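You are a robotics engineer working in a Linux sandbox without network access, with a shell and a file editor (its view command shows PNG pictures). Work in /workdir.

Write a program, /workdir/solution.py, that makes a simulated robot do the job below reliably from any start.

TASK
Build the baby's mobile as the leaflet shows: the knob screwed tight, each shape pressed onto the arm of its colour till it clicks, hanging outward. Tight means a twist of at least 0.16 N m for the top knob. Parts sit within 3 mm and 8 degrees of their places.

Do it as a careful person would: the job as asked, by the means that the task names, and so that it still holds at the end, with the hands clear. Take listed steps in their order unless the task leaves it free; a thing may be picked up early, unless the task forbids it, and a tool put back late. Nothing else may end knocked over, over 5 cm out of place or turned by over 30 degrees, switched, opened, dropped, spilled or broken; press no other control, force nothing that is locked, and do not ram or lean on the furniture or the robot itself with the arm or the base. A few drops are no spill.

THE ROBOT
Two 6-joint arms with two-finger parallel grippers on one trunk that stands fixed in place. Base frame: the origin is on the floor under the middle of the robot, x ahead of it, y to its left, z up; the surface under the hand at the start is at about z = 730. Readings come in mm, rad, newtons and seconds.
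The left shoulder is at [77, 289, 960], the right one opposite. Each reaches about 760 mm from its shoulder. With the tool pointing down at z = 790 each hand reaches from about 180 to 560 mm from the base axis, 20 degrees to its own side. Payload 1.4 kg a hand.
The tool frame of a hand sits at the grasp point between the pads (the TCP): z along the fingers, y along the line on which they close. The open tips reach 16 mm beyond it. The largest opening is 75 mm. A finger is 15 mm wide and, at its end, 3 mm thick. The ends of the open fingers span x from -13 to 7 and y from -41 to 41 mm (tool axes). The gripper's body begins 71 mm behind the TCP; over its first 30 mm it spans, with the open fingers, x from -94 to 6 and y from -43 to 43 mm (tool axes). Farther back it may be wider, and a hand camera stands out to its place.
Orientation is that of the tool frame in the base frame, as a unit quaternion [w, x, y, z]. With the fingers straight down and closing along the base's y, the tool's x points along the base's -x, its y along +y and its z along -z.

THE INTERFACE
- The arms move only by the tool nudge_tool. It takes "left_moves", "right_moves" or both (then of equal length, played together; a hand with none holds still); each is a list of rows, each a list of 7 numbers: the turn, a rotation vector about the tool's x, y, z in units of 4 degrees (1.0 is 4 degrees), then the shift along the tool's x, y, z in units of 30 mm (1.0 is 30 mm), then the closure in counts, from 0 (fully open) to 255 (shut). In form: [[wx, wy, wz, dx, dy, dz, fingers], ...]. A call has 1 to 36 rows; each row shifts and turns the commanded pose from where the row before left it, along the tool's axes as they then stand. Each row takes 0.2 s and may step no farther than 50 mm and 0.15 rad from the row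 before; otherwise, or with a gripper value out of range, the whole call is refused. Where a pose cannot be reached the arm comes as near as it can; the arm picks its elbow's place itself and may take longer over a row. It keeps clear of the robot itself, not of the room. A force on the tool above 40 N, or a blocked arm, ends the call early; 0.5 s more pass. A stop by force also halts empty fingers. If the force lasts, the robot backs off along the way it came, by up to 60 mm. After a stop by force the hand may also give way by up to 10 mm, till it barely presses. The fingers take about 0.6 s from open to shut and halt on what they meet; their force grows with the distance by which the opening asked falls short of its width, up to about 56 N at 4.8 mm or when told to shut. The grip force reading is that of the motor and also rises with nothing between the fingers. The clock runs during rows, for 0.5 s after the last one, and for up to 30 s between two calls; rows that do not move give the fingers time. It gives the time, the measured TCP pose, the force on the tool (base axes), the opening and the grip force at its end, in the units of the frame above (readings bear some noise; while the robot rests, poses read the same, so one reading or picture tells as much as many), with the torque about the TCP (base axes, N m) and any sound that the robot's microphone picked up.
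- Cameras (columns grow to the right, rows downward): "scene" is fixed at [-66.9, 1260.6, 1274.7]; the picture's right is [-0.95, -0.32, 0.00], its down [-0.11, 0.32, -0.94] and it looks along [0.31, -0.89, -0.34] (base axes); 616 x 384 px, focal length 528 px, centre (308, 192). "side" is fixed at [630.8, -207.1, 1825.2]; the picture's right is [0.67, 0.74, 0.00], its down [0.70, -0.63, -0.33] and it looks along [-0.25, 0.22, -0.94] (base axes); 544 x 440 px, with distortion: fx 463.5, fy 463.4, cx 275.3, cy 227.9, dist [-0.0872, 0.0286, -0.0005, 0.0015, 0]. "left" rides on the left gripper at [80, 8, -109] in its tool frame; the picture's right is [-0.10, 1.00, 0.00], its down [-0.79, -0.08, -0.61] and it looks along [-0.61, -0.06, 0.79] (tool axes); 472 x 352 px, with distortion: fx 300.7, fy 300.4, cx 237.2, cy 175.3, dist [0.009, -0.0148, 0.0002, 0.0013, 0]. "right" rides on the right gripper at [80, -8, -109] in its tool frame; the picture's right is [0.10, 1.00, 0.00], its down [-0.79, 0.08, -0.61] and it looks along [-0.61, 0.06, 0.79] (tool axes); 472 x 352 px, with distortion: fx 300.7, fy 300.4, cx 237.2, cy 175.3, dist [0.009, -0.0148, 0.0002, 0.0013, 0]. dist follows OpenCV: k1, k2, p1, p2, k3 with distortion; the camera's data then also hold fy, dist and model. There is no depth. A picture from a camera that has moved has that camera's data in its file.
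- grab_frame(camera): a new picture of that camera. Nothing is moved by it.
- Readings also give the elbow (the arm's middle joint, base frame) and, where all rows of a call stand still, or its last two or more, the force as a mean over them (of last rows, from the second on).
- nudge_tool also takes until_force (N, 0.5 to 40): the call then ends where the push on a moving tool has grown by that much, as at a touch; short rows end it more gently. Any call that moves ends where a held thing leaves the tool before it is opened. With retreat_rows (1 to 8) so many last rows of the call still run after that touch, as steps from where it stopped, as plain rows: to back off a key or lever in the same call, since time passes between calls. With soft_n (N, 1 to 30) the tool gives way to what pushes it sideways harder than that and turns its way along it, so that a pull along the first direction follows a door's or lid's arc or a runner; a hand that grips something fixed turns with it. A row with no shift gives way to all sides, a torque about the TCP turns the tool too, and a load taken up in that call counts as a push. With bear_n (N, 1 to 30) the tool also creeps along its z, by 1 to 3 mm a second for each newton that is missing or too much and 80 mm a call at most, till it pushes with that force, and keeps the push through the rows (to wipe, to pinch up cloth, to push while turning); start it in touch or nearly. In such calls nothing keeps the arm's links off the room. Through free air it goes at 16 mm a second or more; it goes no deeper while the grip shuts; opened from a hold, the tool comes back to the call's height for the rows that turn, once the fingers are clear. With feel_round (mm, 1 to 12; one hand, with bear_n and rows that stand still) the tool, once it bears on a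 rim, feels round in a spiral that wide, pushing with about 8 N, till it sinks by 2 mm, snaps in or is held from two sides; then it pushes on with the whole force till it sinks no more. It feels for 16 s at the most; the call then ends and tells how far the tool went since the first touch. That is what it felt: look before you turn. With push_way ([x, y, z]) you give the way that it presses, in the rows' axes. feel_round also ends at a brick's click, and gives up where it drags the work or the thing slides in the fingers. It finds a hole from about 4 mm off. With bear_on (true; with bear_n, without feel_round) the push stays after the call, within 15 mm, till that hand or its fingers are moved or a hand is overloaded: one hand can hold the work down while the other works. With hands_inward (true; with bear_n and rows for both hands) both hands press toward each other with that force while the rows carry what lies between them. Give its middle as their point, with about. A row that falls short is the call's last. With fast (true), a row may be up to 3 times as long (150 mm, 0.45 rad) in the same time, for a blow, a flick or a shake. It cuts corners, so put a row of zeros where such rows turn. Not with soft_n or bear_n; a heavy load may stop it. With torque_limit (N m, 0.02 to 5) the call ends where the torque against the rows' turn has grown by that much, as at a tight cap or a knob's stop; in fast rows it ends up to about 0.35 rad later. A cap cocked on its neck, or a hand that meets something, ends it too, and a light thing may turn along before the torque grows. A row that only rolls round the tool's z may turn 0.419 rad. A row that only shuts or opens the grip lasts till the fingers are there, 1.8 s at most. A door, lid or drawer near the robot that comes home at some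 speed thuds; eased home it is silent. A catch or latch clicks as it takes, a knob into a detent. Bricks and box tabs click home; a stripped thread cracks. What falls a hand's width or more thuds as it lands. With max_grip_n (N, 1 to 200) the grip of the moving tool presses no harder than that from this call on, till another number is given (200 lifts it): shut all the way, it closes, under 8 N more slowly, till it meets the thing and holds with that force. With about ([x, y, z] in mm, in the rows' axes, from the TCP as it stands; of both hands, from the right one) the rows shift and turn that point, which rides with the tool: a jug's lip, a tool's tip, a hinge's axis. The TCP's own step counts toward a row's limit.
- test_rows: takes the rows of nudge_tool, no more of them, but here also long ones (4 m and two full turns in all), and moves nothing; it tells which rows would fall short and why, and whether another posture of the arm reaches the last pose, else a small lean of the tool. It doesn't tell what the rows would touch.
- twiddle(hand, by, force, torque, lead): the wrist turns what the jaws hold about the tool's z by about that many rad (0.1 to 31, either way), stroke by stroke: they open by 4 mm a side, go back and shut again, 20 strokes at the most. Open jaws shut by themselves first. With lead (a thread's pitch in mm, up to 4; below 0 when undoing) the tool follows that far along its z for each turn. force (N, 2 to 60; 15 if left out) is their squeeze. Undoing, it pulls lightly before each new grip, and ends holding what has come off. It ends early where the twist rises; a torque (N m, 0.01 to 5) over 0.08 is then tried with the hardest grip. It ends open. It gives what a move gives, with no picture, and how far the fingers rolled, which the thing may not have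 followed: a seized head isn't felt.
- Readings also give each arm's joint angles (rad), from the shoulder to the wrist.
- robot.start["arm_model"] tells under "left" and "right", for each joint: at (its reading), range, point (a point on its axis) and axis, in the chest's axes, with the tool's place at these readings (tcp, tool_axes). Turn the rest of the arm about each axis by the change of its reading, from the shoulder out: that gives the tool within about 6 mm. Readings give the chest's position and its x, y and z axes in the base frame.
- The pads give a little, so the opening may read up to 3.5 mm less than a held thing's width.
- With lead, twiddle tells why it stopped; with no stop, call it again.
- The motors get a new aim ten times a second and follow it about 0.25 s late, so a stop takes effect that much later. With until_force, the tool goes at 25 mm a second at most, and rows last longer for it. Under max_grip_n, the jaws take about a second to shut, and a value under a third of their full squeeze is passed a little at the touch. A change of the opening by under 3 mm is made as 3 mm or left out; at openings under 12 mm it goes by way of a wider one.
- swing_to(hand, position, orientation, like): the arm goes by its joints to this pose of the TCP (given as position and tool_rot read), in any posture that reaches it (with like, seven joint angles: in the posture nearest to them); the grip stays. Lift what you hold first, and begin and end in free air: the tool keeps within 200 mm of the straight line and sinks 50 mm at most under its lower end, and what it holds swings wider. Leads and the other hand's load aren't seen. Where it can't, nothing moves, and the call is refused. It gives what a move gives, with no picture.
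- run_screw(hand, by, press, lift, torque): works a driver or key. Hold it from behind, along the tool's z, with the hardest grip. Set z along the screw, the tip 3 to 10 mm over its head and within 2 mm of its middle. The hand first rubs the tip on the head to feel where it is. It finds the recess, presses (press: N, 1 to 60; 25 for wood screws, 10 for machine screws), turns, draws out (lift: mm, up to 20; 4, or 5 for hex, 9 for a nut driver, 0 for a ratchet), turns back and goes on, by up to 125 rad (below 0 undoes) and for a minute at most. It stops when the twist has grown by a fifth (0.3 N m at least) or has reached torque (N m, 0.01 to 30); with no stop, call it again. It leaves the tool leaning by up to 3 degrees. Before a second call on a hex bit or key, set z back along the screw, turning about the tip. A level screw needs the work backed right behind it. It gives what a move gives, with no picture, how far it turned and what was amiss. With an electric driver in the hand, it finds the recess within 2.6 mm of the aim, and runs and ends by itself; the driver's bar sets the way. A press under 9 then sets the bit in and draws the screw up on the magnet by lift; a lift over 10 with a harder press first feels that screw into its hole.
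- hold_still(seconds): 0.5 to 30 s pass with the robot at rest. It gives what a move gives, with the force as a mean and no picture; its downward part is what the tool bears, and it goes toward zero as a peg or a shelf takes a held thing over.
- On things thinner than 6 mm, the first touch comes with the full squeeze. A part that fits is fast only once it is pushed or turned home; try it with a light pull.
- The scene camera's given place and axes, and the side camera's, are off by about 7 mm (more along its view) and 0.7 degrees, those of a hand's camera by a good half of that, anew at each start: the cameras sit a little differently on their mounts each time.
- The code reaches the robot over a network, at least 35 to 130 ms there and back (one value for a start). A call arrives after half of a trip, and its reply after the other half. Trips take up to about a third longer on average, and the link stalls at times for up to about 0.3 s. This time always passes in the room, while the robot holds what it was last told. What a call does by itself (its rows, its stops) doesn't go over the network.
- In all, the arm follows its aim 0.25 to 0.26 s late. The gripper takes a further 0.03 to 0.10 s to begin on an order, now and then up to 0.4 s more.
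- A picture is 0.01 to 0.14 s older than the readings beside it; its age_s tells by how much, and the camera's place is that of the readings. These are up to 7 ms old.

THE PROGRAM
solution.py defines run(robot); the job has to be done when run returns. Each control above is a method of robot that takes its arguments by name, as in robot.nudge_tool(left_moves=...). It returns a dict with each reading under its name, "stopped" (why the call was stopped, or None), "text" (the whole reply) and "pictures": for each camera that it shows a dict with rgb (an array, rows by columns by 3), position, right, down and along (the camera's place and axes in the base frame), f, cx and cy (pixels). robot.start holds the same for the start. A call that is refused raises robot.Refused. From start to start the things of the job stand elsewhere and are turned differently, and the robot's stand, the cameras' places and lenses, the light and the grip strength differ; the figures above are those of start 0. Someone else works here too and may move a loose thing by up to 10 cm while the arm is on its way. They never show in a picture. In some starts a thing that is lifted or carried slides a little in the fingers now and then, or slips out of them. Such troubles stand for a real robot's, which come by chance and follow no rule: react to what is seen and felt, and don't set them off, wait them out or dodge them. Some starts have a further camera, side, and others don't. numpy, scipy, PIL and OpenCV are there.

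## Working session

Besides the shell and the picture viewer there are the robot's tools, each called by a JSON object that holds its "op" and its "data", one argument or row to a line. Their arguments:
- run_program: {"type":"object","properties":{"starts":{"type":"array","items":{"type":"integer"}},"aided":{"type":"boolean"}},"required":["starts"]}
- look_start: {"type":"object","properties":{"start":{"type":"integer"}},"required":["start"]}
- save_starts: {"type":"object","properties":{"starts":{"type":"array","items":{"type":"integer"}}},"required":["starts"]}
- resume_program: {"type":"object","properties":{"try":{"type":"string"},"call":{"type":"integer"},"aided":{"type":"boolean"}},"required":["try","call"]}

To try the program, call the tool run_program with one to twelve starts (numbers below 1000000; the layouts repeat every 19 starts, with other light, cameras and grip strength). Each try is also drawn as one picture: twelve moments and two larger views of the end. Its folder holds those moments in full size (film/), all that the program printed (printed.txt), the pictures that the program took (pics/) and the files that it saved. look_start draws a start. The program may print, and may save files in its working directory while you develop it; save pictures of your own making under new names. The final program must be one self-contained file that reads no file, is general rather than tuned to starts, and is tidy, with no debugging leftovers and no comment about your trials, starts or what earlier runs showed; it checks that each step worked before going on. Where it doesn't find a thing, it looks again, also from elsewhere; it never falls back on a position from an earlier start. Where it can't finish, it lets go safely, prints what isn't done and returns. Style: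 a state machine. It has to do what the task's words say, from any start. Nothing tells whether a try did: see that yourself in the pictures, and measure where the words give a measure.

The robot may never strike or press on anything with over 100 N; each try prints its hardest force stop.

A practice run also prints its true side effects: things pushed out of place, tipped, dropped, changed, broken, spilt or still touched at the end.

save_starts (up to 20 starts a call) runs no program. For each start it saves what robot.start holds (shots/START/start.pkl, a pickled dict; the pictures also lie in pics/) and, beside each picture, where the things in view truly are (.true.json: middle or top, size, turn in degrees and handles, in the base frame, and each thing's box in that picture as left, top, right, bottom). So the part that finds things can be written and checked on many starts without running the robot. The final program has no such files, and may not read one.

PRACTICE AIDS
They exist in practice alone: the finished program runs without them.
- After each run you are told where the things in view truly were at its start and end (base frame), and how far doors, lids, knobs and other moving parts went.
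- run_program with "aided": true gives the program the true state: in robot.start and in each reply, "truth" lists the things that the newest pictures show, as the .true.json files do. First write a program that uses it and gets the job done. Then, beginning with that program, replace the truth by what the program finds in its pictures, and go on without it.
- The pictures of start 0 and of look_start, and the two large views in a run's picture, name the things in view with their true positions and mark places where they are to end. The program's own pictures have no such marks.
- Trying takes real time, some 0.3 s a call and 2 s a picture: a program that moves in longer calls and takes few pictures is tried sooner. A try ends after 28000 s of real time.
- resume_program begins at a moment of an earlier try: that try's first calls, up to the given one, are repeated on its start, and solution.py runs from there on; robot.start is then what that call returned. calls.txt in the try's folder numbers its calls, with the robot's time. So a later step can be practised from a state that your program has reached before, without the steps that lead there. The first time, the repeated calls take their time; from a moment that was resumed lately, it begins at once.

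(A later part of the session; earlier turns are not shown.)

```bash
cd /workdir && cat src/e_vis.py | sed -n 1,330p
```

```text
# ---------------------------------------------------------------------------------------------------------------------
# Seeing

# Hue in degrees, saturation and least brightness of each colour; a later entry overrides an earlier one.
PALETTE = [("green", (63, 148), (0.12, 1), 0.04), ("wood", (21, 55), (0.28, 1), 0.25), ("white", (20, 89), (0, 0.28), 0.3),
           ("white", (-15, 345), (0, 0.12), 0.45), ("pink", (-15, 19), (0.15, 1), 0.2), ("red", (-15, 20), (0.6, 1), 0.12),
           ("orange", (20, 29), (0.46, 1), 0.3), ("orange", (20, 34.5), (0.7, 1), 0.22), ("yellow", (43.5, 62), (0.7, 1), 0.27),
           ("yellow", (43.5, 60), (0.45, 1), 0.6), ("teal", (149, 186), (0.26, 1), 0.08), ("blue", (186, 235), (0.16, 1), 0.08),
           ("purple", (250, 345), (0.15, 1), 0.08)]
FELT = np.array([52, 71, 42])  # its colour once a camera is balanced
LAST_ROW = 262  # farther down, a hand's camera sees little but its own gripper
SWELL = 0.3  # pixels
FINEST = 110.0  # from nearer than this, a picture shows more detail than the models have
NEAREST, CLOSE, ODDNESS = 50.0, 400.0, 0.3
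WOBBLE = adjoint(shift(z=15)) @ spread(0.15, 0.1, 0.7, 1.0) @ adjoint(shift(z=15)).T  # of the mast in its socket
RANDOM = np.random.default_rng(1)

Outline = namedtuple("Outline", "points round normals outer colours lengths share")
Match = namedtuple("Match", "pose information gradient support filled clean surprise length share")


class Picture:
    """A picture without its lens's distortion, with a colour's number for each pixel."""

    def __init__(self, shot, balance):
        self.focal = np.array([shot["f"], shot.get("fy", shot["f"])])
        self.centre = np.array([shot["cx"], shot["cy"]]) - 0.5
        lens = np.array([[self.focal[0], 0, self.centre[0]], [0, self.focal[1], self.centre[1]], [0, 0, 1]])
        rgb = np.asarray(shot["rgb"], np.float32) / 255
        maps = cv2.initUndistortRectifyMap(lens, np.array(shot.get("dist", [0.0] * 5)), None, lens, rgb.shape[1::-1],
                                           cv2.CV_32FC1)
        self.rgb = cv2.remap(rgb, *maps, cv2.INTER_CUBIC, borderMode=cv2.BORDER_REPLICATE).clip(0, 1) * balance
        self.light = 255 * self.rgb
        self.size = np.array([rgb.shape[1], LAST_ROW])
        hue, saturation, value = cv2.split(cv2.cvtColor(cv2.GaussianBlur(self.rgb, (0, 0), 0.7), cv2.COLOR_RGB2HSV))
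        hue = (hue + 15) % 360 - 15
        self.vivid = (saturation > 0.68) & (value > 0.2) & (hue > 32)
        self.labels = np.zeros(hue.shape, np.uint8)
        for colour, (hue0, hue1), (saturation0, saturation1), least in PALETTE:
            fits = (hue >= hue0) & (hue < hue1) & (saturation >= saturation0) & (saturation <= saturation1)
            self.labels[fits & (value > least)] = COLOURS.index(colour)
        self.blurs = {}

    def pixels(self, points):
        return points[..., :2] / np.maximum(points[..., 2:], 1e-3) * self.focal + self.centre

    def rays(self, pixels):
        flat = (np.atleast_2d(pixels) - self.centre) / self.focal
        return np.column_stack([flat, np.ones(len(flat))])

    def shows(self, pixels, border=3):
        return ((pixels > border) & (pixels < self.size - 1 - border)).all(-1)

    def share_of(self, colours, pixels, blur):
        """How much there is of each colour round the pixel that goes with it; pixels is (tries, colours, 2)."""
        shares = np.zeros(pixels.shape[:2], np.float32)
        for colour in np.unique(colours):
            if (colour, blur) not in self.blurs:
                self.blurs[colour, blur] = cv2.GaussianBlur((self.labels == colour).astype(np.float32), (0, 0), blur)
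            at = np.ascontiguousarray(pixels[:, colours == colour], np.float32)
            shares[:, colours == colour] = cv2.remap(self.blurs[colour, blur], at, None, cv2.INTER_LINEAR,
                                                     borderMode=cv2.BORDER_REPLICATE)
        return shares

    def project(self, outline, pose):
        """The outline's pixels, and how they move with a twist of the pose."""
        seen = carried(pose, outline.points)
        by_point = np.concatenate([np.tile(np.eye(2), (len(seen), 1, 1)), -(seen[:, :2] / seen[:, 2:])[:, :, None]], 2)
        by_shift = by_point * (self.focal / seen[:, 2:])[:, :, None] @ pose[:3, :3]
        slopes = np.concatenate([by_shift, np.cross(outline.points[:, None], by_shift)], 2)
        slopes[outline.round, :, 5] = 0
        return self.pixels(seen), slopes

    def outline(self, model, pose, screens):
        """The samples of the model's edges that show in the picture; screens are meshes that may hide them."""
        seen = carried(pose, model.points)
        facing = np.einsum("nki,ni->nk", model.normals[model.sides], inverse(pose)[:3, 3] - model.points) > 0
        outer = facing[:, 0] != facing[:, 1]
        keep = np.flatnonzero((outer | (model.sharp & facing[:, 0])) & (seen[:, 2] > NEAREST))
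        keep = keep[first_hit(seen[keep, :2] / seen[keep, 2:], carried(pose, model.verts), model.faces) > seen[keep, 2] - 0.3]
        whole = max(1, outer[keep].sum())
        keep = keep[self.shows(self.pixels(seen[keep]))]
        for screen in screens:
            keep = keep[first_hit(seen[keep, :2] / seen[keep, 2:], *screen) > seen[keep, 2] - 1.0]
        along = self.pixels(seen[keep] + model.steps[keep] @ pose[:3, :3].T) - self.pixels(seen[keep])
        lengths = norm(along, axis=1) + 1e-9
        normals = along[:, ::-1] * (1, -1) / lengths[:, None] * np.where(facing[keep, 0], -1, 1)[:, None]
        colours = model.colours[np.where(facing[keep, 0], model.sides[keep, 0], model.sides[keep, 1])]
        return Outline(model.points[keep], model.round[keep], normals, outer[keep], colours, np.minimum(lengths, 6),
                       outer[keep].sum() / whole)

    def edges(self, outline, pixels, reach):
        """For each sample, how far along its normal the likeliest edge lies, and that edge's contrast."""
        steps = np.arange(-np.ceil(2.5 * reach + 3), np.ceil(2.5 * reach + 3) + 0.1, 0.5)
        at = (pixels[:, None] + outline.normals[:, None] * steps[:, None]).astype(np.float32)
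        aside = (0.8 * outline.normals[:, None, ::-1] * (1, -1)).astype(np.float32)
        profile = sum(cv2.remap(self.light, at + k * aside, None, cv2.INTER_CUBIC, borderMode=cv2.BORDER_REPLICATE)
                      for k in (-1, 0, 1)) / 3
        contrast = norm(profile[:, 4:] - profile[:, 2:-2], axis=2)[:, :-2]
        contrast = np.pad(contrast, ((0, 0), (3, 3)))
        own = self.share_of(outline.colours, at.transpose(1, 0, 2), 0.6).T
        agreement = (0.3 + np.roll(own, 3, 1)) * (1.3 - np.roll(own, -3, 1))
        peaks = (contrast > np.roll(contrast, 1, 1)) & (contrast >= np.roll(contrast, -1, 1))
        score = peaks * np.sqrt(contrast) * np.exp(-0.5 * (steps / (1.3 * reach)) ** 2)
        best = (score * np.where(outline.outer[:, None], agreement, 1))[:, 4:-4].argmax(1) + 4
        before, top, after = (contrast[np.arange(len(best)), best + k] for k in (-1, 0, 1))
        offset = steps[best] + (0.25 * (before - after) / np.minimum(before - 2 * top + after, -1e-6)).clip(-0.5, 0.5)
        return offset, top * peaks[np.arange(len(best)), best]

    def search(self, model, pose, cov, screens):
        """Brings the model's silhouette roughly over the patch of its colours, within what cov allows."""
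        guess, stiffness, reach = pose, np.linalg.inv(cov), None
        for blur in (16, 8, 4, 4, 2, 2):
            outline = self.outline(model, guess, screens)
            pick = np.flatnonzero(outline.outer)
            pick = pick[::len(pick) // 70 + 1]
            if len(pick) < 6:
                break
            pixels, slopes = (part[pick] for part in self.project(outline, guess))
            motion = np.einsum("nki,nkj->ij", slopes, slopes) / (2 * len(pick))
            if np.trace(motion @ cov) < (0.8 * blur) ** 2:
                continue
            scatter = 1.7 * cov if reach is None else np.linalg.inv(stiffness + motion / reach ** 2)
            tries = RANDOM.standard_normal((500, 6)) @ np.linalg.cholesky(scatter).T * RANDOM.uniform(0.2, 1.2, (500, 1))
            tries[0] = 0
            at, step = pixels + np.einsum("nki,ti->tnk", slopes, tries), outline.normals[pick] * blur
            colours = outline.colours[pick]
            score = (self.share_of(colours, at - step, blur) - self.share_of(colours, at + step, blur)).mean(1)
            away = tries + between(pose, guess)
            score = 30 * score / max(score.max(), 0.02) - 0.5 * np.einsum("ti,ij,tj->t", away, stiffness, away)
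            guess, reach = guess @ untwist(tries[np.argsort(score)[-4:]].mean(0)), 0.8 * blur
        return guess

    def match(self, model, pose, cov, screens):
        """Fits the model's edges to the picture's, from a pose with this covariance. None if too little of it shows."""
        cov = cov + spread(0.02, 0.02, 0.01, 0.01)
        guess, stiffness = self.search(model, pose, cov, screens), np.linalg.inv(cov)
        for reach in (2.5, 1.8, 1.2, 0.9, 0.8):
            if reach in (2.5, 1.2):
                outline = self.outline(model, guess, screens)
                if outline.lengths[outline.outer].sum() < 30:
                    return None
            pixels, slopes = self.project(outline, guess)
            offset, contrast = self.edges(outline, pixels, reach)
            slopes = np.einsum("nk,nki->ni", outline.normals, slopes)
            coarseness = np.maximum(1, FINEST / carried(guess, outline.points)[:, 2].clip(NEAREST))
            trust = outline.lengths * np.clip((contrast - 2.5) / 12, 0, 1) * np.where(outline.outer, 1, 0.5 / reach)
            trust /= (0.35 * coarseness) ** 2 * max(6, trust.sum() / 35)
            away, step, swell = between(pose, guess), np.zeros(6), 0.0
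            for scale in (1.0, 0.6, 0.45):
                errors = (offset - slopes @ step - swell * outline.outer) / coarseness
                weights = trust / (1 + (errors / (scale * reach)) ** 2)
                # Blur swells or shrinks the whole silhouette alike, which must not be taken for a change of distance.
                swelling = weights * outline.outer / (weights @ outline.outer + 1 / SWELL ** 2)
                weighted = slopes * weights[:, None] - np.outer(swelling, (weights * outline.outer) @ slopes)
                information = weighted.T @ slopes
                step = np.linalg.solve(information + stiffness, weighted.T @ offset - stiffness @ away)
                swell = swelling @ (offset - slopes @ step)
            guess, offset = guess @ untwist(step), offset - slopes @ step
        counted = outline.lengths * outline.outer * (outline.colours != COLOURS.index("steel"))
        inside, outside = self.share_of(outline.colours, pixels + np.multiply.outer((-1.8, 2.5), outline.normals), 0.6)
        support, filled, clean = (counted @ value / max(counted.sum(), 1) for value in
                                  ((np.abs(offset) < 0.9 * coarseness) & (contrast > 4), inside > 0.35, outside < 0.5))
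        away = between(pose, guess)
        return Match(guess, information, -weighted.T @ offset, support, filled, clean,
                     away @ stiffness @ away, counted.sum(), outline.share)

    def slip(self, model, pose, screens):
        """A twist along the model's slide with which its few telling edges fit clearly better, or None."""
        outline, slide = self.outline(model, pose, screens), np.array(model.slide, float)
        motion = self.project(outline, pose)[1] @ slide
        weights = outline.lengths * (np.sum(motion * outline.normals, 1) / (norm(motion, axis=1) + 1e-9)) ** 2
        telling = weights > 0.25 * outline.lengths
        if weights[telling].sum() < 8:
            return None
        parts = np.linspace(-1, 1, 121)
        at = np.array([self.pixels(carried(pose @ untwist(part * slide), outline.points[telling])) for part in parts])
        normals, colours = outline.normals[telling], outline.colours[telling]
        inner, outer = (cv2.remap(self.light, (at + k * normals).astype(np.float32), None, cv2.INTER_LINEAR,
                                  borderMode=cv2.BORDER_REPLICATE) for k in (-0.8, 0.8))
        parted = self.share_of(colours, at - 1.8 * normals, 0.6) * (1 - self.share_of(colours, at + 2.2 * normals, 0.6))
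        evidence = np.clip((norm(inner - outer, axis=2) - 4) / 30, 0, 1) * np.where(outline.outer[telling], 0.4 + parted, 0.5)
        score = (evidence * self.shows(at)) @ weights[telling]
        best = score.argmax()
        clearly = score[best] > 1.5 * score[57:64].max() + 3 and score[best] > 0.35 * weights[telling].sum()
        return parts[best] * slide if clearly else None


def convincing(match, least=0.6):
    return (match is not None and match.surprise < 30 and match.support >= least
            and 2 * match.support + match.filled >= 3 * least and match.filled >= least - 0.35)


def merit(match):
    return 2 * match.support + match.filled + match.clean - 0.005 * match.surprise


def upright(mast):
    """The mast's pose on the foot once it stands straight in its socket."""
    return shift(z=BOSS_TOP - SOCKET_DEPTH) @ spin(UP, yaw_of(mast))


def leaning(mast, way, degrees):
    """The mast's pose on the foot as it leans in its socket toward a direction of its own frame."""
    return upright(mast) @ shift(z=SOCKET_DEPTH / 2) @ spin(np.cross(UP, way), degrees) @ shift(z=-SOCKET_DEPTH / 2)


def lies_oddly(name, pose):
    """Whether a loose part is turned otherwise than it would be laid out."""
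    if name in SHAPES:
        return pose[2, 0] ** 2 < 0.7 and pose[2, 2] < 0.9
    return {"mast": abs(pose[2, 2]) > 0.3, "disc": abs(pose[2, 2]) < 0.9}.get(name, pose[2, 2] < 0.9)


def rest_doubt(world, name, pose):
    """How sure the height and tilt are of a thing that has been found to lie at about this pose."""
    model, to_board = MODELS[name], inverse(world.pose("board")) @ pose
    inside = (BOARD_HALF - np.abs(carried(to_board, np.vstack([model.mass_centre, model.shell]))[:, :2])).min(1)
    level = inside[0] > 12 or inside.max() < -8
    if name in SHAPES or not level:
        return spread(40, 5, 10, 0.5 if name == "knob" else 30, pose[2, :3])
    return spread(40, 0.5, 0.5, 0.5 if name == "knob" and abs(pose[2, 2]) > 0.9 else 30, pose[2, :3])


class Sight:
    """One picture of a hand's camera, and what it tells the world."""

    def __init__(self, world, side, shot):
        self.world, self.side, self.camera, self.picture = world, side, (side, "camera"), Picture(shot, world.balance[side])
        self.matches, self.missed, self.view = {}, {}, inverse(world.pose(self.camera))
        self.fingers = self.cover(side, self.gripper(side), self.gripper(side).faces)

    def gripper(self, side):
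        return gripper_model(round(2 * self.world.opening[side]) / 2)

    def screens(self, name, pose):
        """The meshes, in the camera's frame, of all that may stand before a thing at this pose."""
        centre, radius = carried(pose, MODELS[name].middle), MODELS[name].radius
        others = [(other, MODELS[other]) for other in self.world.things() if other != name]
        screens, view = [], inverse(self.world.pose(self.camera))
        for other, model in others + [(side, self.gripper(side)) for side in SIDES]:
            place = view @ self.world.pose(other)
            middle = carried(place, model.middle)
            angles = [np.arcsin(r / norm(c)) if r < norm(c) else np.pi for c, r in ((centre, radius), (middle, model.radius))]
            if np.arccos(np.clip(unit(centre) @ unit(middle), -1, 1)) < sum(angles) + 0.05:
                screens.append((carried(place, model.verts), model.faces))
        return screens

    def take(self, name, match):
        self.world.observe(self.camera, name, match.pose, match.information, match.gradient)
        self.matches[name] = match
        self.world.best_view[name] = max(self.world.best_view.get(name, 0), match.length * match.support)

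    def unslip(self, name, match):
        """Moves a part along its slide if it fits better there, and gives the match to go on with."""
        model, world = MODELS[name], self.world
        slip = model.slide and self.picture.slip(model, match.pose, self.screens(name, match.pose))
        if slip is not None:
            to_ends = np.outer(model.slide, model.slide)
            pose = match.pose @ untwist(slip)
            better = self.picture.match(model, pose, world.doubt(self.camera, name) + to_ends / 900, self.screens(name, pose))
            if convincing(better) and better.support > match.support:
                world.value[name] = world.value[name] @ untwist(slip)
                world.loosen(name, to_ends / 4)
                return better
        return match

    def calibrate_colours(self):
        """Balances the camera's colours on the board's felt."""
        blobs = self.blobs(self.picture.labels == COLOURS.index("green"), 1500)
        if blobs:
            felt = np.median(self.picture.light[blobs[0][:, 1], blobs[0][:, 0]], 0) / self.world.balance[self.side]
            self.world.balance[self.side] = ((FELT + 40) / (felt + 40)).astype(np.float32)

    def calibrate_mount(self):
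        """Measures the camera's seat on the hand from the outline of the empty fingers."""
        match = self.picture.match(self.gripper(self.side), self.world.relative(self.camera, self.side),
                                   self.world.doubt(self.camera, self.side), [])
        if match is not None and match.support > 0.55 and match.surprise < 30:
            self.take(self.side, match)

    def in_view(self, name):
        points = carried(self.world.relative(self.camera, name), MODELS[name].cloud[:150])
        return np.mean(self.picture.shows(self.picture.pixels(points)) & (points[:, 2] < 750))

    def compare(self, name, extra=0):
        pose = self.world.relative(self.camera, name)
        return self.picture.match(MODELS[name], pose, self.world.doubt(self.camera, name) + extra, self.screens(name, pose))

    def recapture(self, name, key, cov):
        """Seeks a thing near its place, supposing that an entry of the world's state has shifted as cov says."""
        slope = self.world.relative_slope(self.camera, name)[:, self.world.slot[key]]
        match = self.compare(name, slope @ cov @ slope.T)
        if not convincing(match, 0.7) or match.surprise > 16:
            return False
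        self.world.loosen(key, cov)
        if self.world.loose(key):
            self.world.sure.discard(key)
        self.take(name, match)
        return True

    def suspects(self, name):
        """What may have shifted if a thing isn't quite at its place, and how far; the mildest first."""
        world = self.world
        root = world.root(name)
        holder, up = world.parent[root], world.pose(root)[2, :3]
        if holder in SIDES:
            arm = [((holder, "slack"), spread(2, 2, 0.3, 0.3))] if holder != self.side else []
            return arm + [(root, spread(1.5, 1.5, 2.5, 2.5)), (root, spread(5, 5, 12, 12))]
        if root == name and not world.children(name):
            return [(name, spread(8, 3, 8, 15, up))]
        slides = [(root, spread(2, 0, 0, 2)), (root, spread(8, 0, 0, 12))]
        if name == root:
            return slides
        own = spread(0.3, 0.3, 1.5, 5) if name in world.sure else spread(1.5, 3, 3, 6)
        return [("mast", WOBBLE), (name, own), slides[0], ("mast", 9 * WOBBLE), slides[1]]

    def realign(self):
        """Seeks the board supposing that less is known of the arm's errors than the world holds."""
        trial = copy.deepcopy(self.world)
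        trial.distrust(self.side)
        pose = trial.relative(self.camera, "board")
        match = self.picture.match(MODELS["board"], pose, trial.doubt(self.camera, "board"), self.screens("board", pose))
        if convincing(match, 0.72) and match.length > 250:
            self.world.distrust(self.side)
            self.take("board", match)

    def on_plane(self, pixels, z):
        camera = self.world.pose(self.camera)
        rays = self.picture.rays(pixels) @ camera[:3, :3].T
```

```bash
cd /workdir && sed -n 330,552p src/e_vis.py
```

```text
        rays = self.picture.rays(pixels) @ camera[:3, :3].T
        return camera[:3, 3] + rays * ((z - camera[2, 3]) / np.minimum(rays[:, 2], -1e-3))[:, None]

    def cover(self, key, model, faces):
        """The pixels that these faces of a model cover."""
        mask = np.zeros(self.picture.labels.shape, np.uint8)
        corners = carried(self.world.relative(self.camera, key), model.verts)[faces]
        for triangle in self.picture.pixels(corners[corners[:, :, 2].min(1) > 25]).round().astype(np.int32):
            cv2.fillConvexPoly(mask, triangle, 1)
        return mask > 0

    def patches(self, colour, but=None):
        """The patches of a colour that no known thing but one accounts for: pixels, middle and area of each."""
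        mask = (self.picture.labels == colour) & ~self.fingers
        for name in self.world.things():
            model = MODELS[name]
            if name != but and colour in model.colours and mask.any() and self.in_view(name) > 0:
                mask &= ~self.cover(name, model, model.faces[model.colours == colour])
        mask = cv2.morphologyEx(mask[:LAST_ROW].astype(np.uint8), cv2.MORPH_OPEN, np.ones((3, 3), np.uint8))
        _, numbers, stats, centres = cv2.connectedComponentsWithStats(mask)
        for k in np.flatnonzero(stats[1:, cv2.CC_STAT_AREA] >= 60) + 1:
            middle = self.on_plane(centres[k], BOARD_Z + 8)[0]
            depth = carried(inverse(self.world.pose(self.camera)), middle)[2]
            if depth < 640 and 150 < middle[0] < 860 and abs(middle[1]) < 800:
                area = stats[k, cv2.CC_STAT_AREA] * (depth / self.picture.focal[0]) ** 2
                yield np.argwhere(numbers == k)[:, ::-1], middle, area

    def guesses(self, name, patch):
        """Resting poses in which the thing would cover this patch, the best first: score, oddness and pose of each."""
        model, view = MODELS[name], inverse(self.world.pose(self.camera))
        cloud, colours = model.cloud[:220], model.colours[model.cloud_faces[:220]]
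        own = colours == model.main_colour
        anchor, spots = cloud[own].mean(0), patch[::len(patch) // 50 + 1]
        near = 1 + 2 * np.sqrt(len(patch) / own.sum())
        posts = carried(self.world.pose("board"), np.array([(x, y, POST_HEIGHT + 1) for x, y in POSTS]))
        tries = []
        for rest, (ground, margin) in product(model.rests(), ((BOARD_Z, 8), (TABLE_Z, -8))):
            middle = self.on_plane(patch.mean(0), ground + carried(rest, anchor)[2])[0]
            lying = frame(-anchor @ rest[:3, :3].T, rest[:3, :3])
            yaws = range(0, model.yaw_period if abs(rest[2, 2]) > 0.99 else 360, 10)
            poses = np.array([frame(middle) @ spin(UP, yaw) @ lying for yaw in yaws])
            borne = self.world.ground(poses[:, :3] @ np.append(model.mass_centre, 1), margin) == ground
            if borne.any():
                tries.append((lies_oddly(name, rest), poses[borne]))
        if name in SHAPES:
            middle = self.on_plane(patch.mean(0), posts[0, 2] + anchor[2])[0]
            tries += [(False, [frame(post) @ spin(UP, yaw) @ spin(LEFT, 5) for yaw in range(0, 360, 10)])
                      for post in posts if norm((post - middle)[:2]) < 55]
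        found = []
        for odd, poses in tries:
            pixels = np.array([self.picture.pixels(carried(view @ pose, cloud)) for pose in poses])
            columns, rows = np.clip(pixels, 0, self.picture.size - 1).astype(int).transpose(2, 0, 1)
            shown = self.picture.shows(pixels) & ~self.fingers[rows, columns]
            inside = np.sum(self.picture.share_of(colours, pixels, 1) * shown, 1) / (0.7 * shown.sum(1) + 0.3 * len(cloud))
            gaps = np.array([cKDTree(each[own]).query(spots)[0] for each in pixels])
            score = inside * np.exp(-(gaps / near) ** 2).mean(1)
            peaks = np.flatnonzero((score >= np.roll(score, 1)) & (score >= np.roll(score, -1)))
            found += [(score[k] - 0.03 * odd, odd, poses[k]) for k in peaks[np.argsort(-score[peaks])[:2]]]
        return sorted(found, key=lambda guess: -guess[0])

    def find(self, name, to_beat=0.0):
        """Seeks a loose part anywhere in the picture, and enters it in the world if it is there.

        That it lies in an odd way, or far off the board, is believed only from close by.
        """
        model, view, best = MODELS[name], inverse(self.world.pose(self.camera)), None
        least, most = PATCH_AREAS[kind(name)]
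        for patch, middle, area in self.patches(model.main_colour, name):
            if 0.3 * least < area < most and name not in self.world:
                self.world.hints[name].append(middle)
            close = norm(carried(view, middle)) < CLOSE
            guesses = self.guesses(name, patch) if least < area < most and (close or off_edge(self.world, middle) > -140) else []
            guesses = [guess for guess in guesses if close or not guess[1]]
            for score, odd, pose in guesses[:5]:
                if score < max(0.3, 0.75 * guesses[0][0]):
                    break
                cov = spread(4, 7, 10 if name in SHAPES else 4, 12 if model.yaw_period < 360 else 8, pose[2, :3])
                match = self.picture.match(model, view @ pose, cov, self.screens(name, view @ pose))
                if convincing(match, 0.78) and match.share > (0.8 if odd else 0.6) and match.clean > 0.6:
                    if merit(match) - ODDNESS * odd > to_beat:
                        to_beat, best = merit(match) - ODDNESS * odd, (pose, match)
        if best is not None:
            pose, match = best
            self.world.add(name, None, pose, rest_doubt(self.world, name, pose))
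            self.take(name, match)
            better = self.unslip(name, match)
            if better is not match:
                self.take(name, better)
        return best is not None

    def blobs(self, mask, least):
        """The pixels of each large patch of a mask, the largest first."""
        mask = cv2.morphologyEx((mask & ~self.fingers)[:LAST_ROW].astype(np.uint8), cv2.MORPH_OPEN, np.ones((3, 3), np.uint8))
        _, numbers, stats, _ = cv2.connectedComponentsWithStats(mask)
        sizes = stats[1:, cv2.CC_STAT_AREA]
        return [np.argwhere(numbers == k + 1)[:, ::-1] for k in np.argsort(-sizes) if sizes[k] >= least]

    def felt(self):
        """Points of the board's felt."""
        blobs = self.blobs(self.picture.labels == COLOURS.index("green"), 1500)
        points = self.on_plane(np.concatenate(blobs + [np.zeros((0, 2))])[::5], BOARD_Z)
        return points[(points[:, 0] > 120) & (points[:, 0] < 800) & (np.abs(points[:, 1]) < 800)]

    def whiteness(self, points):
        """For points of the room: 1 where the picture is white, -1 where it has another colour, 0 where it can't tell."""
        pixels = self.picture.pixels(carried(self.view, points))
        columns, rows = np.moveaxis(np.clip(pixels, 0, self.picture.size - 1).astype(int), -1, 0)
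        told = self.picture.shows(pixels) & ~self.fingers[rows, columns]
        return told * np.where(self.picture.labels[rows, columns] == COLOURS.index("white"), 1, -1)

    def note_clutter(self):
        """Takes each large vivid patch beside the board for a heap that the arms have to keep off."""
        for blob in self.blobs(self.picture.vivid, 1200):
            points = self.on_plane(blob, TABLE_Z + 45)
            (x, y), radius = cv2.minEnclosingCircle(points[:, :2].astype(np.float32))
            centre = np.array([x, y, TABLE_Z])
            known = any(norm(centre - other) < 60 for other in self.world.clutter)
            if 60 < radius < 190 and x > 300 and self.world.ground(centre) == TABLE_Z and not known:
                self.world.clutter.append(centre)

    def follow(self, name):
        """Refines a known thing's pose, and seeks it again if it has moved. Notes it as missed if it ought to show."""
        world, match = self.world, self.compare(name) if self.in_view(name) > 0.08 else None
        if match is None:
            return
        loose = world.loose(name)
        if convincing(match):
            doubtful = loose and match.support < 0.85 and match.share > 0.7 and match.length > 0.8 * world.best_view[name]
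            if not (doubtful and self.find(name, merit(match) + 0.15)):
                self.take(name, match if world.children(name) else self.unslip(name, match))
        elif name == "board":
            self.realign()
        elif name in PARTS and match.share > 0.25 and match.length > 70:
            found = loose and match.support < 0.85 and self.find(name)
            if not (found or any(self.recapture(name, *each) for each in self.suspects(name))):
                self.missed[name] = match

    def review(self):
        """Becomes sure of the loose parts that show well from close by, once no other way of lying fits them better."""
        for name in [name for name in self.matches if self.world.loose(name) and name not in self.world.sure]:
            if norm(carried(self.view, self.world.middle(name))) < CLOSE and self.matches[name].share > 0.7:
                self.find(name, merit(self.matches[name]) + 0.08 - ODDNESS * lies_oddly(name, self.world.pose(name)))
                if self.matches[name].support > 0.72:
                    self.world.sure.add(name)

    def find_mobile(self, reach):
        """Seeks the mobile by the colours of its arms, all round its axis and this far aside. Tells whether they show."""
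        world, arms = self.world, [arm for arm in ARMS if self.world.built_in(arm)]
        if not arms:
            return "foot" in self.matches or self.find("foot")
        points = np.concatenate([carried(world.relative("foot", arm), MODELS[arm].cloud[:60]) for arm in arms])
        colours = np.concatenate([MODELS[arm].colours[MODELS[arm].cloud_faces[:60]] for arm in arms])
        foot, bars = world.relative(self.camera, "foot"), colours != COLOURS.index("wood")
        flat = points[bars, 0] + 1j * points[bars, 1]
        best, scatter = np.zeros(3), np.array([reach, reach, np.pi])
        for blur in (12, 6, 3):
            tries = np.vstack([np.zeros(3), best + scatter * RANDOM.uniform(-1, 1, (6000 if blur > 6 else 1500, 3))])
            moved = flat * np.exp(1j * tries[:, 2:]) + tries[:, :1] + 1j * tries[:, 1:2]
            pixels = self.picture.pixels(carried(foot, np.stack([moved.real, moved.imag, 0 * moved.real + points[bars, 2]], -1)))
            score = np.sum(self.picture.share_of(colours[bars], pixels, blur) * self.picture.shows(pixels), 1)
            best, scatter = tries[score.argmax()], np.array([blur, blur, blur / 60]) * 1.5
        if score.max() < 0.05 * len(flat):
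            return False
        stayed = score[0] > 0.9 * score.max()
        if not stayed:
            world.value["foot"] = world.value["foot"] @ frame((*best[:2], 0), best[2] * UP)
        world.loosen("foot", spread(0.5, 0, 0, 1) if stayed else spread(5, 0, 0, 4))
        return True

    def follow_all(self, names):
        """Follows these things, the board and the surest first."""
        for name in sorted(names, key=lambda name: (name != "board", np.trace(self.world.doubt(self.camera, name)))):
            self.follow(name)

    def mobile_fit(self):
        """The lengths of the mobile's outline that fit the picture, and that don't."""
        return [sum(notes[name].length for name in self.world.mobile() if name in notes) for notes in (self.matches, self.missed)]

    def confirms(self):
        """Whether the picture shows the mobile as the world has it."""
        fitting, missing = self.mobile_fit()
        return any(name in self.matches for name in self.world.mobile()[1:]) and fitting > 3 * missing + 200

    def regain(self):
        """Seeks the mobile anew, with its mast upright. If that fails, the world stays as it was, but isn't sure of it."""
        world, names = self.world, self.world.mobile()
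        before = copy.deepcopy((world.__dict__, self.matches, self.missed))
        world.reset("mast", upright(world.value["mast"]), 9 * WOBBLE)
        self.find_mobile(110)
        for name in names:
            self.matches.pop(name, None)
            self.missed.pop(name, None)
        self.follow_all(names)
        log('regain', self.mobile_fit())
        if not self.confirms():
            world.__dict__, self.matches, self.missed = before
            world.sure.discard("foot")

    def study(self):
        """Follows all known things, and seeks the parts that aren't known."""
        world = self.world
        self.follow_all(world.things())
        for name, match in self.missed.items():
            if world.loose(name) and match.filled < 0.35 and match.support < 0.6 and match.share > 0.45:
                world.forget(name)
        fitting, missing = self.mobile_fit()
        if world.built_in("mast") and missing > 0.7 * fitting + 100:
            self.regain()
        if self.confirms():
            world.sure.add("foot")
        self.view = inverse(world.pose(self.camera))
        for name in PARTS:
            if name not in world:
                self.find(name)
            if name in self.matches and world.loose(name) and not (name in SHAPES and world.pose(name)[2, 2] > 0.9):
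                world.touch_ground(name)


# The least and the most that each kind of part shows of its main colour, in square mm.
PATCH_AREAS = {"foot": (6000, 24000), "mast": (1500, 9000), "disc": (350, 3600), "arm": (500, 3600), "knob": (300, 1500),
               "shape": (250, 4500)}
```

```bash
cd /workdir && cat src/d_est.py src/h_look.py
```

```text
# ---------------------------------------------------------------------------------------------------------------------
# What is known: a Kalman filter over the things' poses and the arms' errors

BASE_ERROR = np.diag(np.array([14, 4, 6, 0.3 * DEGREE, 0.5 * DEGREE, 0.3 * DEGREE]) ** 2)
JOINT_ERROR = np.diag((np.array([0.7, 0.9, 1.2, 2.3, 2.3, 2.3]) * DEGREE) ** 2)
SLACK = spread(0.7, 0.7, 0.14, 0.14)
PLAY = spread(0.2, 0.2, 0.05, 0.05)


class World:
    """Each entry of the state has six numbers: a twist on a pose, or an amount for each joint of an arm.

    A thing's pose is kept relative to its parent: None for the room, a side for a hand, or another thing. An arm's
    true pose follows from its readings by the errors of its base, its joints' offsets, their sag under weight and a
    slack that stands for all the rest and is forgotten as the arm moves on.
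    """

    def __init__(self):
        errors = [(side, error) for side in SIDES for error in ("base", "offset", "sag", "slack", "camera")]
        self.slot = {key: slice(6 * k, 6 * k + 6) for k, key in enumerate(errors + list(MODELS))}
        self.cov = np.zeros((6 * len(self.slot),) * 2)
        self.value, self.parent, self.joints, self.opening = {}, {}, {}, {}
        self.clutter, self.best_view, self.balance = [], {}, dict.fromkeys(SIDES, np.ones(3, np.float32))
        self.hints = {name: [] for name in PARTS}  # where a part that isn't known may be
        self.sure = set()  # the parts that have had a close look since they were last moved
        for side in SIDES:
            self.reset((side, "base"), frame((0, 0, -2.5), LEFT * -0.7 * DEGREE), BASE_ERROR)
            self.reset((side, "offset"), np.zeros(6), JOINT_ERROR)
            self.reset((side, "sag"), np.array([0, 0.03, 0.06, 0.5, 1.1, 0]) * DEGREE,
                       np.diag((np.array([0, 0.04, 0.1, 0.4, 0.5, 0]) * DEGREE) ** 2))
            self.reset((side, "slack"), np.eye(4), SLACK)
            self.reset((side, "camera"), camera_mount(side), spread(2.6, 5, 0.3, 0.3))
            self.parent[side, "camera"] = side

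    def __contains__(self, name):
        return name in self.parent

    def things(self):
        return [name for name in MODELS if name in self]

    def children(self, parent):
        return [name for name in self.things() if self.parent[name] == parent]

    def loose(self, name):
        """Whether a part is known to lie or hang about by itself."""
        return name in PARTS and name in self and self.parent[name] is None and not self.children(name)

    def mobile(self):
        """The foot and all that is built on it."""
        return [name for name in self.things() if self.root(name) == "foot"]

    def built_in(self, name):
        return name in self and self.parent[name] in MODELS

    def middle(self, name):
        return carried(self.pose(name), MODELS[name].middle)

    def root(self, name):
        """The thing that this one is built on, or itself."""
        return self.root(self.parent[name]) if self.parent[name] in MODELS else name

    def reset(self, key, value, cov):
        slot = self.slot[key]
        self.value[key] = value
        self.cov[slot], self.cov[:, slot] = 0, 0
        self.cov[slot, slot] = cov

    def add(self, name, parent, pose, cov):
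        self.parent[name], self.best_view[name], self.hints[name] = parent, 0, []
        self.sure.discard(name)
        self.reset(name, pose, cov)

    def forget(self, name):
        for child in self.children(name):
            self.forget(child)
        if name in self:
            self.hints[name] = [np.append(self.pose(name)[:2, 3], BOARD_Z)] * 3
            self.sure.discard(name)
            del self.parent[name]

    def loosen(self, key, cov):
        self.cov[self.slot[key], self.slot[key]] += cov

    def distrust(self, side):
        self.loosen((side, "base"), 0.2 * BASE_ERROR)
        self.loosen((side, "offset"), 0.2 * JOINT_ERROR)

    def read(self, side, joints, opening):
        """Takes in an arm's new readings."""
        travel = norm(joints - self.joints.get(side, joints))
        self.joints[side], self.opening[side] = joints, opening
        if travel > 0.002:
            key, kept = (side, "slack"), np.exp(-travel / 0.7)
            self.value[key] = untwist(kept * twist(self.value[key]))
            self.cov[self.slot[key]] *= kept
            self.cov[:, self.slot[key]] *= kept
            self.loosen(key, (1 - kept ** 2) * SLACK + min(1.0, travel / 0.03) * PLAY)

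    def base(self, side):
        return frame(SHOULDERS[side]) @ self.value[side, "base"] @ frame(-SHOULDERS[side])

    def bend(self, side, joints):
        return self.value[side, "offset"] + self.value[side, "sag"] * weight_torques(side, joints)

    def joints_for(self, side, pose):
        """The readings at which the tool truly has this pose."""
        true = arm_joints(side, inverse(self.base(side)) @ pose @ inverse(self.value[side, "slack"]))
        return true - self.bend(side, true - self.value[side, "offset"])

    def rough_joints(self, side, poses):
        """As joints_for, for an array of poses and to within a degree."""
        return arm_joints(side, inverse(self.base(side)) @ poses) - self.bend(side, self.joints[side])

    def chain(self, side, joints):
        """Where the joints and the tool truly are at these readings."""
        base = self.base(side)
        points, axes, tool = arm_chain(side, joints + self.bend(side, joints))
        return carried(base, points), axes @ base[:3, :3].T, base @ tool @ self.value[side, "slack"]

    def give(self, side, joints, force, point=(0, 0, 0)):
        """How far the joints and links give way when the tool pushes with a force at a point of its frame."""
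        points, axes, tool = self.chain(side, joints)
        torques = np.cross(axes, carried(tool, np.asarray(point, float)) - points) @ force / 1000
        return torques * (1 / STIFFNESS + self.value[side, "sag"])

    def pose(self, key):
        if key is None:
            return np.eye(4)
        if key in SIDES:
            return self.chain(key, self.joints[key])[2]
        return self.pose(self.parent[key]) @ self.value[key]

    def relative(self, viewer, key):
        return inverse(self.pose(viewer)) @ self.pose(key)

    def slope(self, key):
        """How the pose of a thing, a tool or a camera changes with the state, as a twist in its own frame."""
        slope = np.zeros((6, len(self.cov)))
        if key in SIDES:
            points, axes, tool = self.chain(key, self.joints[key])
            by_joint = adjoint(inverse(tool)) @ np.hstack([np.cross(points, axes), axes]).T
            slope[:, self.slot[key, "base"]] = adjoint(inverse(tool) @ self.base(key) @ frame(SHOULDERS[key]))
            slope[:, self.slot[key, "offset"]] = by_joint
            slope[:, self.slot[key, "sag"]] = by_joint * weight_torques(key, self.joints[key])
            slope[:, self.slot[key, "slack"]] = np.eye(6)
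        elif key is not None:
            slope = adjoint(inverse(self.value[key])) @ self.slope(self.parent[key])
            slope[:, self.slot[key]] = np.eye(6)
        return slope

    def relative_slope(self, viewer, key):
        return self.slope(key) - adjoint(self.relative(key, viewer)) @ self.slope(viewer)

    def doubt(self, viewer, key):
        """The covariance of one pose as seen from another."""
        slope = self.relative_slope(viewer, key)
        return slope @ self.cov @ slope.T

    def attach(self, name, parent, cov):
        """From now on the thing moves with another parent; cov tells how far it may have shifted in the change."""
        slope, pose, slot = self.relative_slope(parent, name), self.relative(parent, name), self.slot[name]
        self.cov[slot] = slope @ self.cov
        self.cov[:, slot] = self.cov @ slope.T
        self.parent[name], self.value[name] = parent, pose
        self.sure.discard(name)
        self.loosen(name, cov)

    def observe(self, viewer, key, pose, information, gradient=np.zeros(6)):
        """Takes in a measurement of one pose as seen from another: the Hessian and gradient of its cost near pose."""
        before, change = dict(self.value), np.zeros(len(self.cov))
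        for _ in range(3):
            slope = self.relative_slope(viewer, key)
            reach = self.cov @ slope.T
            gain = reach @ np.linalg.inv(np.eye(6) + information @ slope @ reach)
            change = -gain @ (gradient + information @ (between(pose, self.relative(viewer, key)) - slope @ change))
            for entry, value in before.items():
                step = change[self.slot[entry]]
                self.value[entry] = value + step if value.ndim == 1 else value @ untwist(step)
        self.cov -= gain @ information @ reach.T
        self.cov = (self.cov + self.cov.T) / 2

    def rest(self, name):
        """Takes in that a thing stands level on the ground."""
        pose = self.pose(name)
        level = turned(pose, swing(pose[:3, 2], UP))
        level[2, 3] = self.ground(pose[:3, 3])
        self.observe(None, name, level, np.linalg.inv(spread(1000, 0.3, 0.15, 1000)))

    def touch_ground(self, name):
        """Takes in that a thing that lies about neither sinks into the ground nor floats just over it."""
        for _ in range(2):
            pose, shell = self.pose(name), MODELS[name].shell
            points = carried(pose, shell)
            most, least = (points[:, 2] - self.ground(points, margin) for margin in (-4, 4))
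            heights = most if most.min() < -1 else least if 2 < least.min() < 12 else None
            if heights is not None:
                slope = np.append(pose[2, :3], np.cross(shell[heights.argmin()], pose[2, :3]))
                self.observe(None, name, pose, np.outer(slope, slope), slope * heights.min())

    def ground(self, points, margin=0):
        """The height of the board, taken to be wider by a margin, or of the table under each point."""
        if "board" not in self:
            return np.full(points.shape[:-1], BOARD_Z)
        on_board = (np.abs(carried(inverse(self.value["board"]), points)[..., :2]) < BOARD_HALF + margin).all(-1)
        return np.where(on_board, BOARD_Z, TABLE_Z)


# ---------------------------------------------------------------------------------------------------------------------
# Looking round

# Where the left hand's camera stands and what it looks at; the right hand's views are the mirror image.
OVERVIEW = (250, 300, 1130), (470, 300)
VIEWS = [((300, 200, 1080), (450, 30)), ((390, 230, 1040), (620, 150)), ((380, 380, 1050), (570, 470)),
         ((300, 390, 1060), (330, 430)), ((300, 250, 1060), (320, 210))]


def view_joints(world, side, eye, target):
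    """The readings at which a hand's camera stands at the eye and has the target in the middle of its view."""
    eye, target = (np.array(point) * (1, SIDES[side], 1) for point in (eye, (*target, BOARD_Z)))
    along = unit(target - eye)
    right = unit(np.cross(UP, target - SHOULDERS[side]))
    right = unit(right - along * (right @ along))
    camera = frame(eye, np.stack([right, np.cross(along, right), along], 1)) @ spin(AHEAD, -10)
    return np.clip(world.joints_for(side, camera @ inverse(world.value[side, "camera"])), LOWEST + 0.05, HIGHEST - 0.05)


def find_board(world, sights):
    """Puts the board over the felt that the pictures show, with its posts at the end where they fit best."""
    points = np.concatenate([sight.felt() for sight in sights])
    if len(points) < 500:
        return False
    corners = cv2.boxPoints(cv2.minAreaRect(points[:, :2].astype(np.float32))).astype(float)
    length = max(corners[1] - corners[0], corners[2] - corners[1], key=norm)
    best = 0, None
    for way in (length, -length):
        pose = frame((*corners.mean(0), BOARD_Z), UP * np.arctan2(way[1], way[0]))
        world.add("board", None, pose, spread(30, 0.01, 0.01, 3))
        matches = [sight.compare("board") for sight in sights]
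        best = max(best, (sum(match.support * match.length for match in matches if convincing(match)), pose),
                   key=lambda entry: entry[0])
    world.forget("board")
    if best[1] is not None:
        world.add("board", None, best[1], spread(30, 0.01, 0.01, 3))
    return "board" in world


def find_leaflet(world, sights):
    """Puts the leaflet where the pictures are white on it and not white round it."""
    def sheet(ys, zs):
        return carried(LEAFLET_LEAN, np.array([(0, y, z) for y in ys for z in zs], float))

    inside = sheet((-203, -190, -100, 0, 100, 190, 203), (6, 30, 90, 160))
    outside = np.concatenate([sheet((-230, -217, 217, 230), (6, 30, 90, 160)), sheet(range(-200, 201, 100), (-8, -20))])
    best, scatter = np.array([680.0, 0, 0]), np.array([70, 150, 8 * DEGREE])
    for _ in range(6):
        tries = best + scatter * RANDOM.standard_normal((700, 3))
        poses = np.array([frame((x, y, TABLE_Z), UP * yaw) for x, y, yaw in tries])
        on, off = (points @ poses[:, :3, :3].transpose(0, 2, 1) + poses[:, None, :3, 3] for points in (inside, outside))
        score = sum(sight.whiteness(on).sum(1) - (sight.whiteness(off) > 0).sum(1) for sight in sights)
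        best, scatter = tries[np.argsort(score)[-4:]].mean(0), scatter / 2
    if score.max() > 25:
        world.add("leaflet", None, frame((*best[:2], TABLE_Z), UP * best[2]), spread(3, 0.5, 0.5, 1))
```

```bash
cd /workdir && cat dev/y3.py; cat ff; ./ff 047_start90 734 745 look 220
```

```text
# y3.py RUN n part parent : trace of the updates in a look
P=pics_of(sys.argv[1]);part,par=sys.argv[3],sys.argv[4]
_take=Sight.take;_rec=Sight.recapture;_uns=Sight.unslip
def st(w): return f"rel {twist(w.relative(par,part))[:3].round(1)} mast {(w.value['mast'][:3,3]).round(1)} {(w.value['mast'][:2,2]*57).round(1)} sd {np.sqrt(np.diag(w.doubt(par,part))[:3]).round(2)}"
def take(self,name,m):
    _take(self,name,m);print('   take',name[:8],mstr(m),st(self.world))
def rec(self,name,key,cov):
    r=_rec(self,name,key,cov);print('   recapture',name[:8],key,np.sqrt(np.diag(cov))[:3].round(1),r);return r
Sight.take=take;Sight.recapture=rec
_cmp=Sight.compare
def cmp(self,name,extra=0):
    m=_cmp(self,name,extra)
    if m is not None and not convincing(m): print('   no',name[:8],mstr(m))
    return m
Sight.compare=cmp
for n in sys.argv[2].split(','):
    s=sight_of(P[int(n)]);print(n,s.side,st(s.world));s.study()
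#!/bin/bash
# ff RUN from to [look] : log lines between calls
echo "--- $1 $2-$3"; awk -v a=$2 -v b=$3 '{n=substr($1,2)+0; if(n>=a&&n<=b)print}' runs/$1/log.txt | grep -v "settle\|vantage\|near grasp$([ -z $4 ] && echo '\|look#')" | sed "s/  */ /g; s/('foot', //; s/) ('mast',//; s/ [0-9]*s\]/]/; s/ [0-9.]*s / /; s/ real [0-9]* cpu [0-9]*//" | cut -c1-${5:-170}
--- 047_start90 734-745
[734] look#734 right moon:0.91/0 leaflet:0.97/7 orange:0.90/1 knob:1.00/1
[735] look#735 left board:0.99/0 leaflet:0.96/0 moon:0.92/2 pink:1.00/0 orange:0.99/3 fish:0.99/1
[735] fit [ 1.32 0.29 16.07 0.2 -0.32 -0.05] 0.15 [-2.6 -2.8 -2.4] mast [318.83 45.14] [-0. -0.04]
[737] look#737 right moon:0.86/0 leaflet:0.95/5 orange:0.93/1 knob:1.00/1
[738] look#738 left board:0.99/0 leaflet:0.98/0 moon:0.99/2 orange:0.98/0 pink:0.96/0 fish:0.99/0
[738] fit [ 0.36 -0.28 13.29 0.02 -0.01 -0.01] 0.14 [2.9 2.1 0.2] mast [318.86 45.1 ] [-0.1 -0.05]
[739] peck 1 [ 0.09 -0.19 1.91 -0.46 1.26 -0.14] [-1.3 -1.2 0.6]
[740] regain [np.float64(54.0), 0]
[740] look#740 right leaflet:0.95/1 moon:0.87/0 pink:1.00/3 | MISS orange/purple arm s0.56 f0.41 c0.92 x12 L366 sh0.90
[741] look#741 left board:0.95/0 leaflet:0.98/0 moon:0.92/7 pink:0.79/9 orange:0.97/1 fish:0.65/7
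[741] fit [ 0.94 -9.63 -2.95 -5.06 4.3 -5.47] 1.17 [-1.3 -1.2 0.6] mast [304.62 53.11] [ 0.26 -5.64]
[743] look#743 left board:0.90/0 leaflet:0.98/0 moon:0.97/3 pink:0.79/5 orange:0.73/17 fish:0.75/13
[744] regain [0, np.float64(1246.9245441545463)]
[744] look#744 right moon:0.77/0 leaflet:0.84/1 pink:1.00/4 | MISS orange/purple arm s0.30 f0.42 c0.64 x24 L471 sh0.82
[744] risen 4.7 ('mast', [294, 42, 856], -148.0, 0)
[745] == PRESS moon
```

```bash
cd /workdir && ./mk.py >/dev/null 2>&1; dev/r.sh dev/y3.py 047_start90 740,741 moon "orange/purple arm" 2>&1 | cut -c1-200 | head -60; dev/r.sh dev/show.py 047_start90 2 1.5 "738,740,741,743" None
```

```text
740 right rel [-105.1    0.2   11.4] mast [ 0.2 -0.3 11. ] [-0.   0.1] sd [4.66 6.   2.61]
   take leaflet s0.95 f1.00 c0.47 x1 L216 sh0.26 rel [-105.1    0.3   11.5] mast [ 0.3 -0.3 11. ] [-0.   0.1] sd [4.66 6.   2.61]
   take moon s0.88 f0.88 c0.88 x0 L285 sh0.49 rel [-105.1    0.3   11.5] mast [ 0.3 -0.3 11. ] [-0.   0.1] sd [4.62 5.98 2.52]
   no pink/tea s1.00 f0.19 c1.00 x0 L186 sh0.27
   no pink/tea s1.00 f0.22 c1.00 x0 L192 sh0.28
   recapture pink/tea mast [0.2 0.2 0.1] False
   recapture pink/tea pink/teal arm [0.3 0.3 0.3] False
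   recapture pink/tea foot [2. 2. 0.] False
   recapture pink/tea mast [0.7 0.7 0.3] False
   recapture pink/tea foot [8. 8. 0.] False
   take orange/p s0.86 f0.61 c0.90 x2 L386 sh0.77 rel [-105.8    0.1   12. ] mast [ 0.2 -0.3 10.9] [-0.2  0. ] sd [0.62 0.32 0.12]
   take knob s1.00 f0.51 c1.00 x3 L82 sh1.00 rel [-105.2    0.3   12.1] mast [ 0.1 -0.3 10.9] [0.  0.1] sd [0.48 0.27 0.11]
741 left rel [-119.8   -6.9    9.4] mast [ 0.5 -0.2 10.9] [-1.  -0.4] sd [4.6  7.76 2.66]
   take board s0.95 f0.89 c0.97 x0 L196 sh0.09 rel [-119.8   -6.9    9.4] mast [ 0.5 -0.2 10.9] [-1.  -0.4] sd [4.6  7.76 2.66]
   take leaflet s0.98 f0.98 c0.98 x0 L229 sh0.35 rel [-119.8   -6.9    9.4] mast [ 0.5 -0.2 10.9] [-1.  -0.4] sd [4.6  7.76 2.66]
   take moon s0.92 f0.98 c0.81 x7 L281 sh0.90 rel [-119.4   -6.2    9.8] mast [ 0.5 -0.3 10.9] [-0.9 -0.4] sd [4.59 7.74 2.65]
   take pink/tea s0.69 f0.64 c0.70 x9 L41 sh0.09 rel [-122.9   15.4   13.3] mast [ 0.2  0.2 10.8] [ 0.4 -2.2] sd [1.16 2.02 1.92]
   take orange/p s0.99 f0.96 c1.00 x2 L184 sh0.23 rel [-106.1    9.4    6.5] mast [ 1.1  0.9 11.1] [-2.7 -4.4] sd [0.28 1.44 0.98]
   no fish s0.58 f0.70 c0.21 x6 L93 sh0.32
   no fish s0.56 f0.84 c0.23 x11 L99 sh0.35
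   recapture fish mast [0.2 0.2 0.1] False
   recapture fish fish [0.3 0.3 0.3] False
   no fish s0.76 f0.87 c0.84 x70 L81 sh0.29
   recapture fish foot [2. 2. 0.] False
   recapture fish mast [0.7 0.7 0.3] False
   recapture fish foot [8. 8. 0.] False
```

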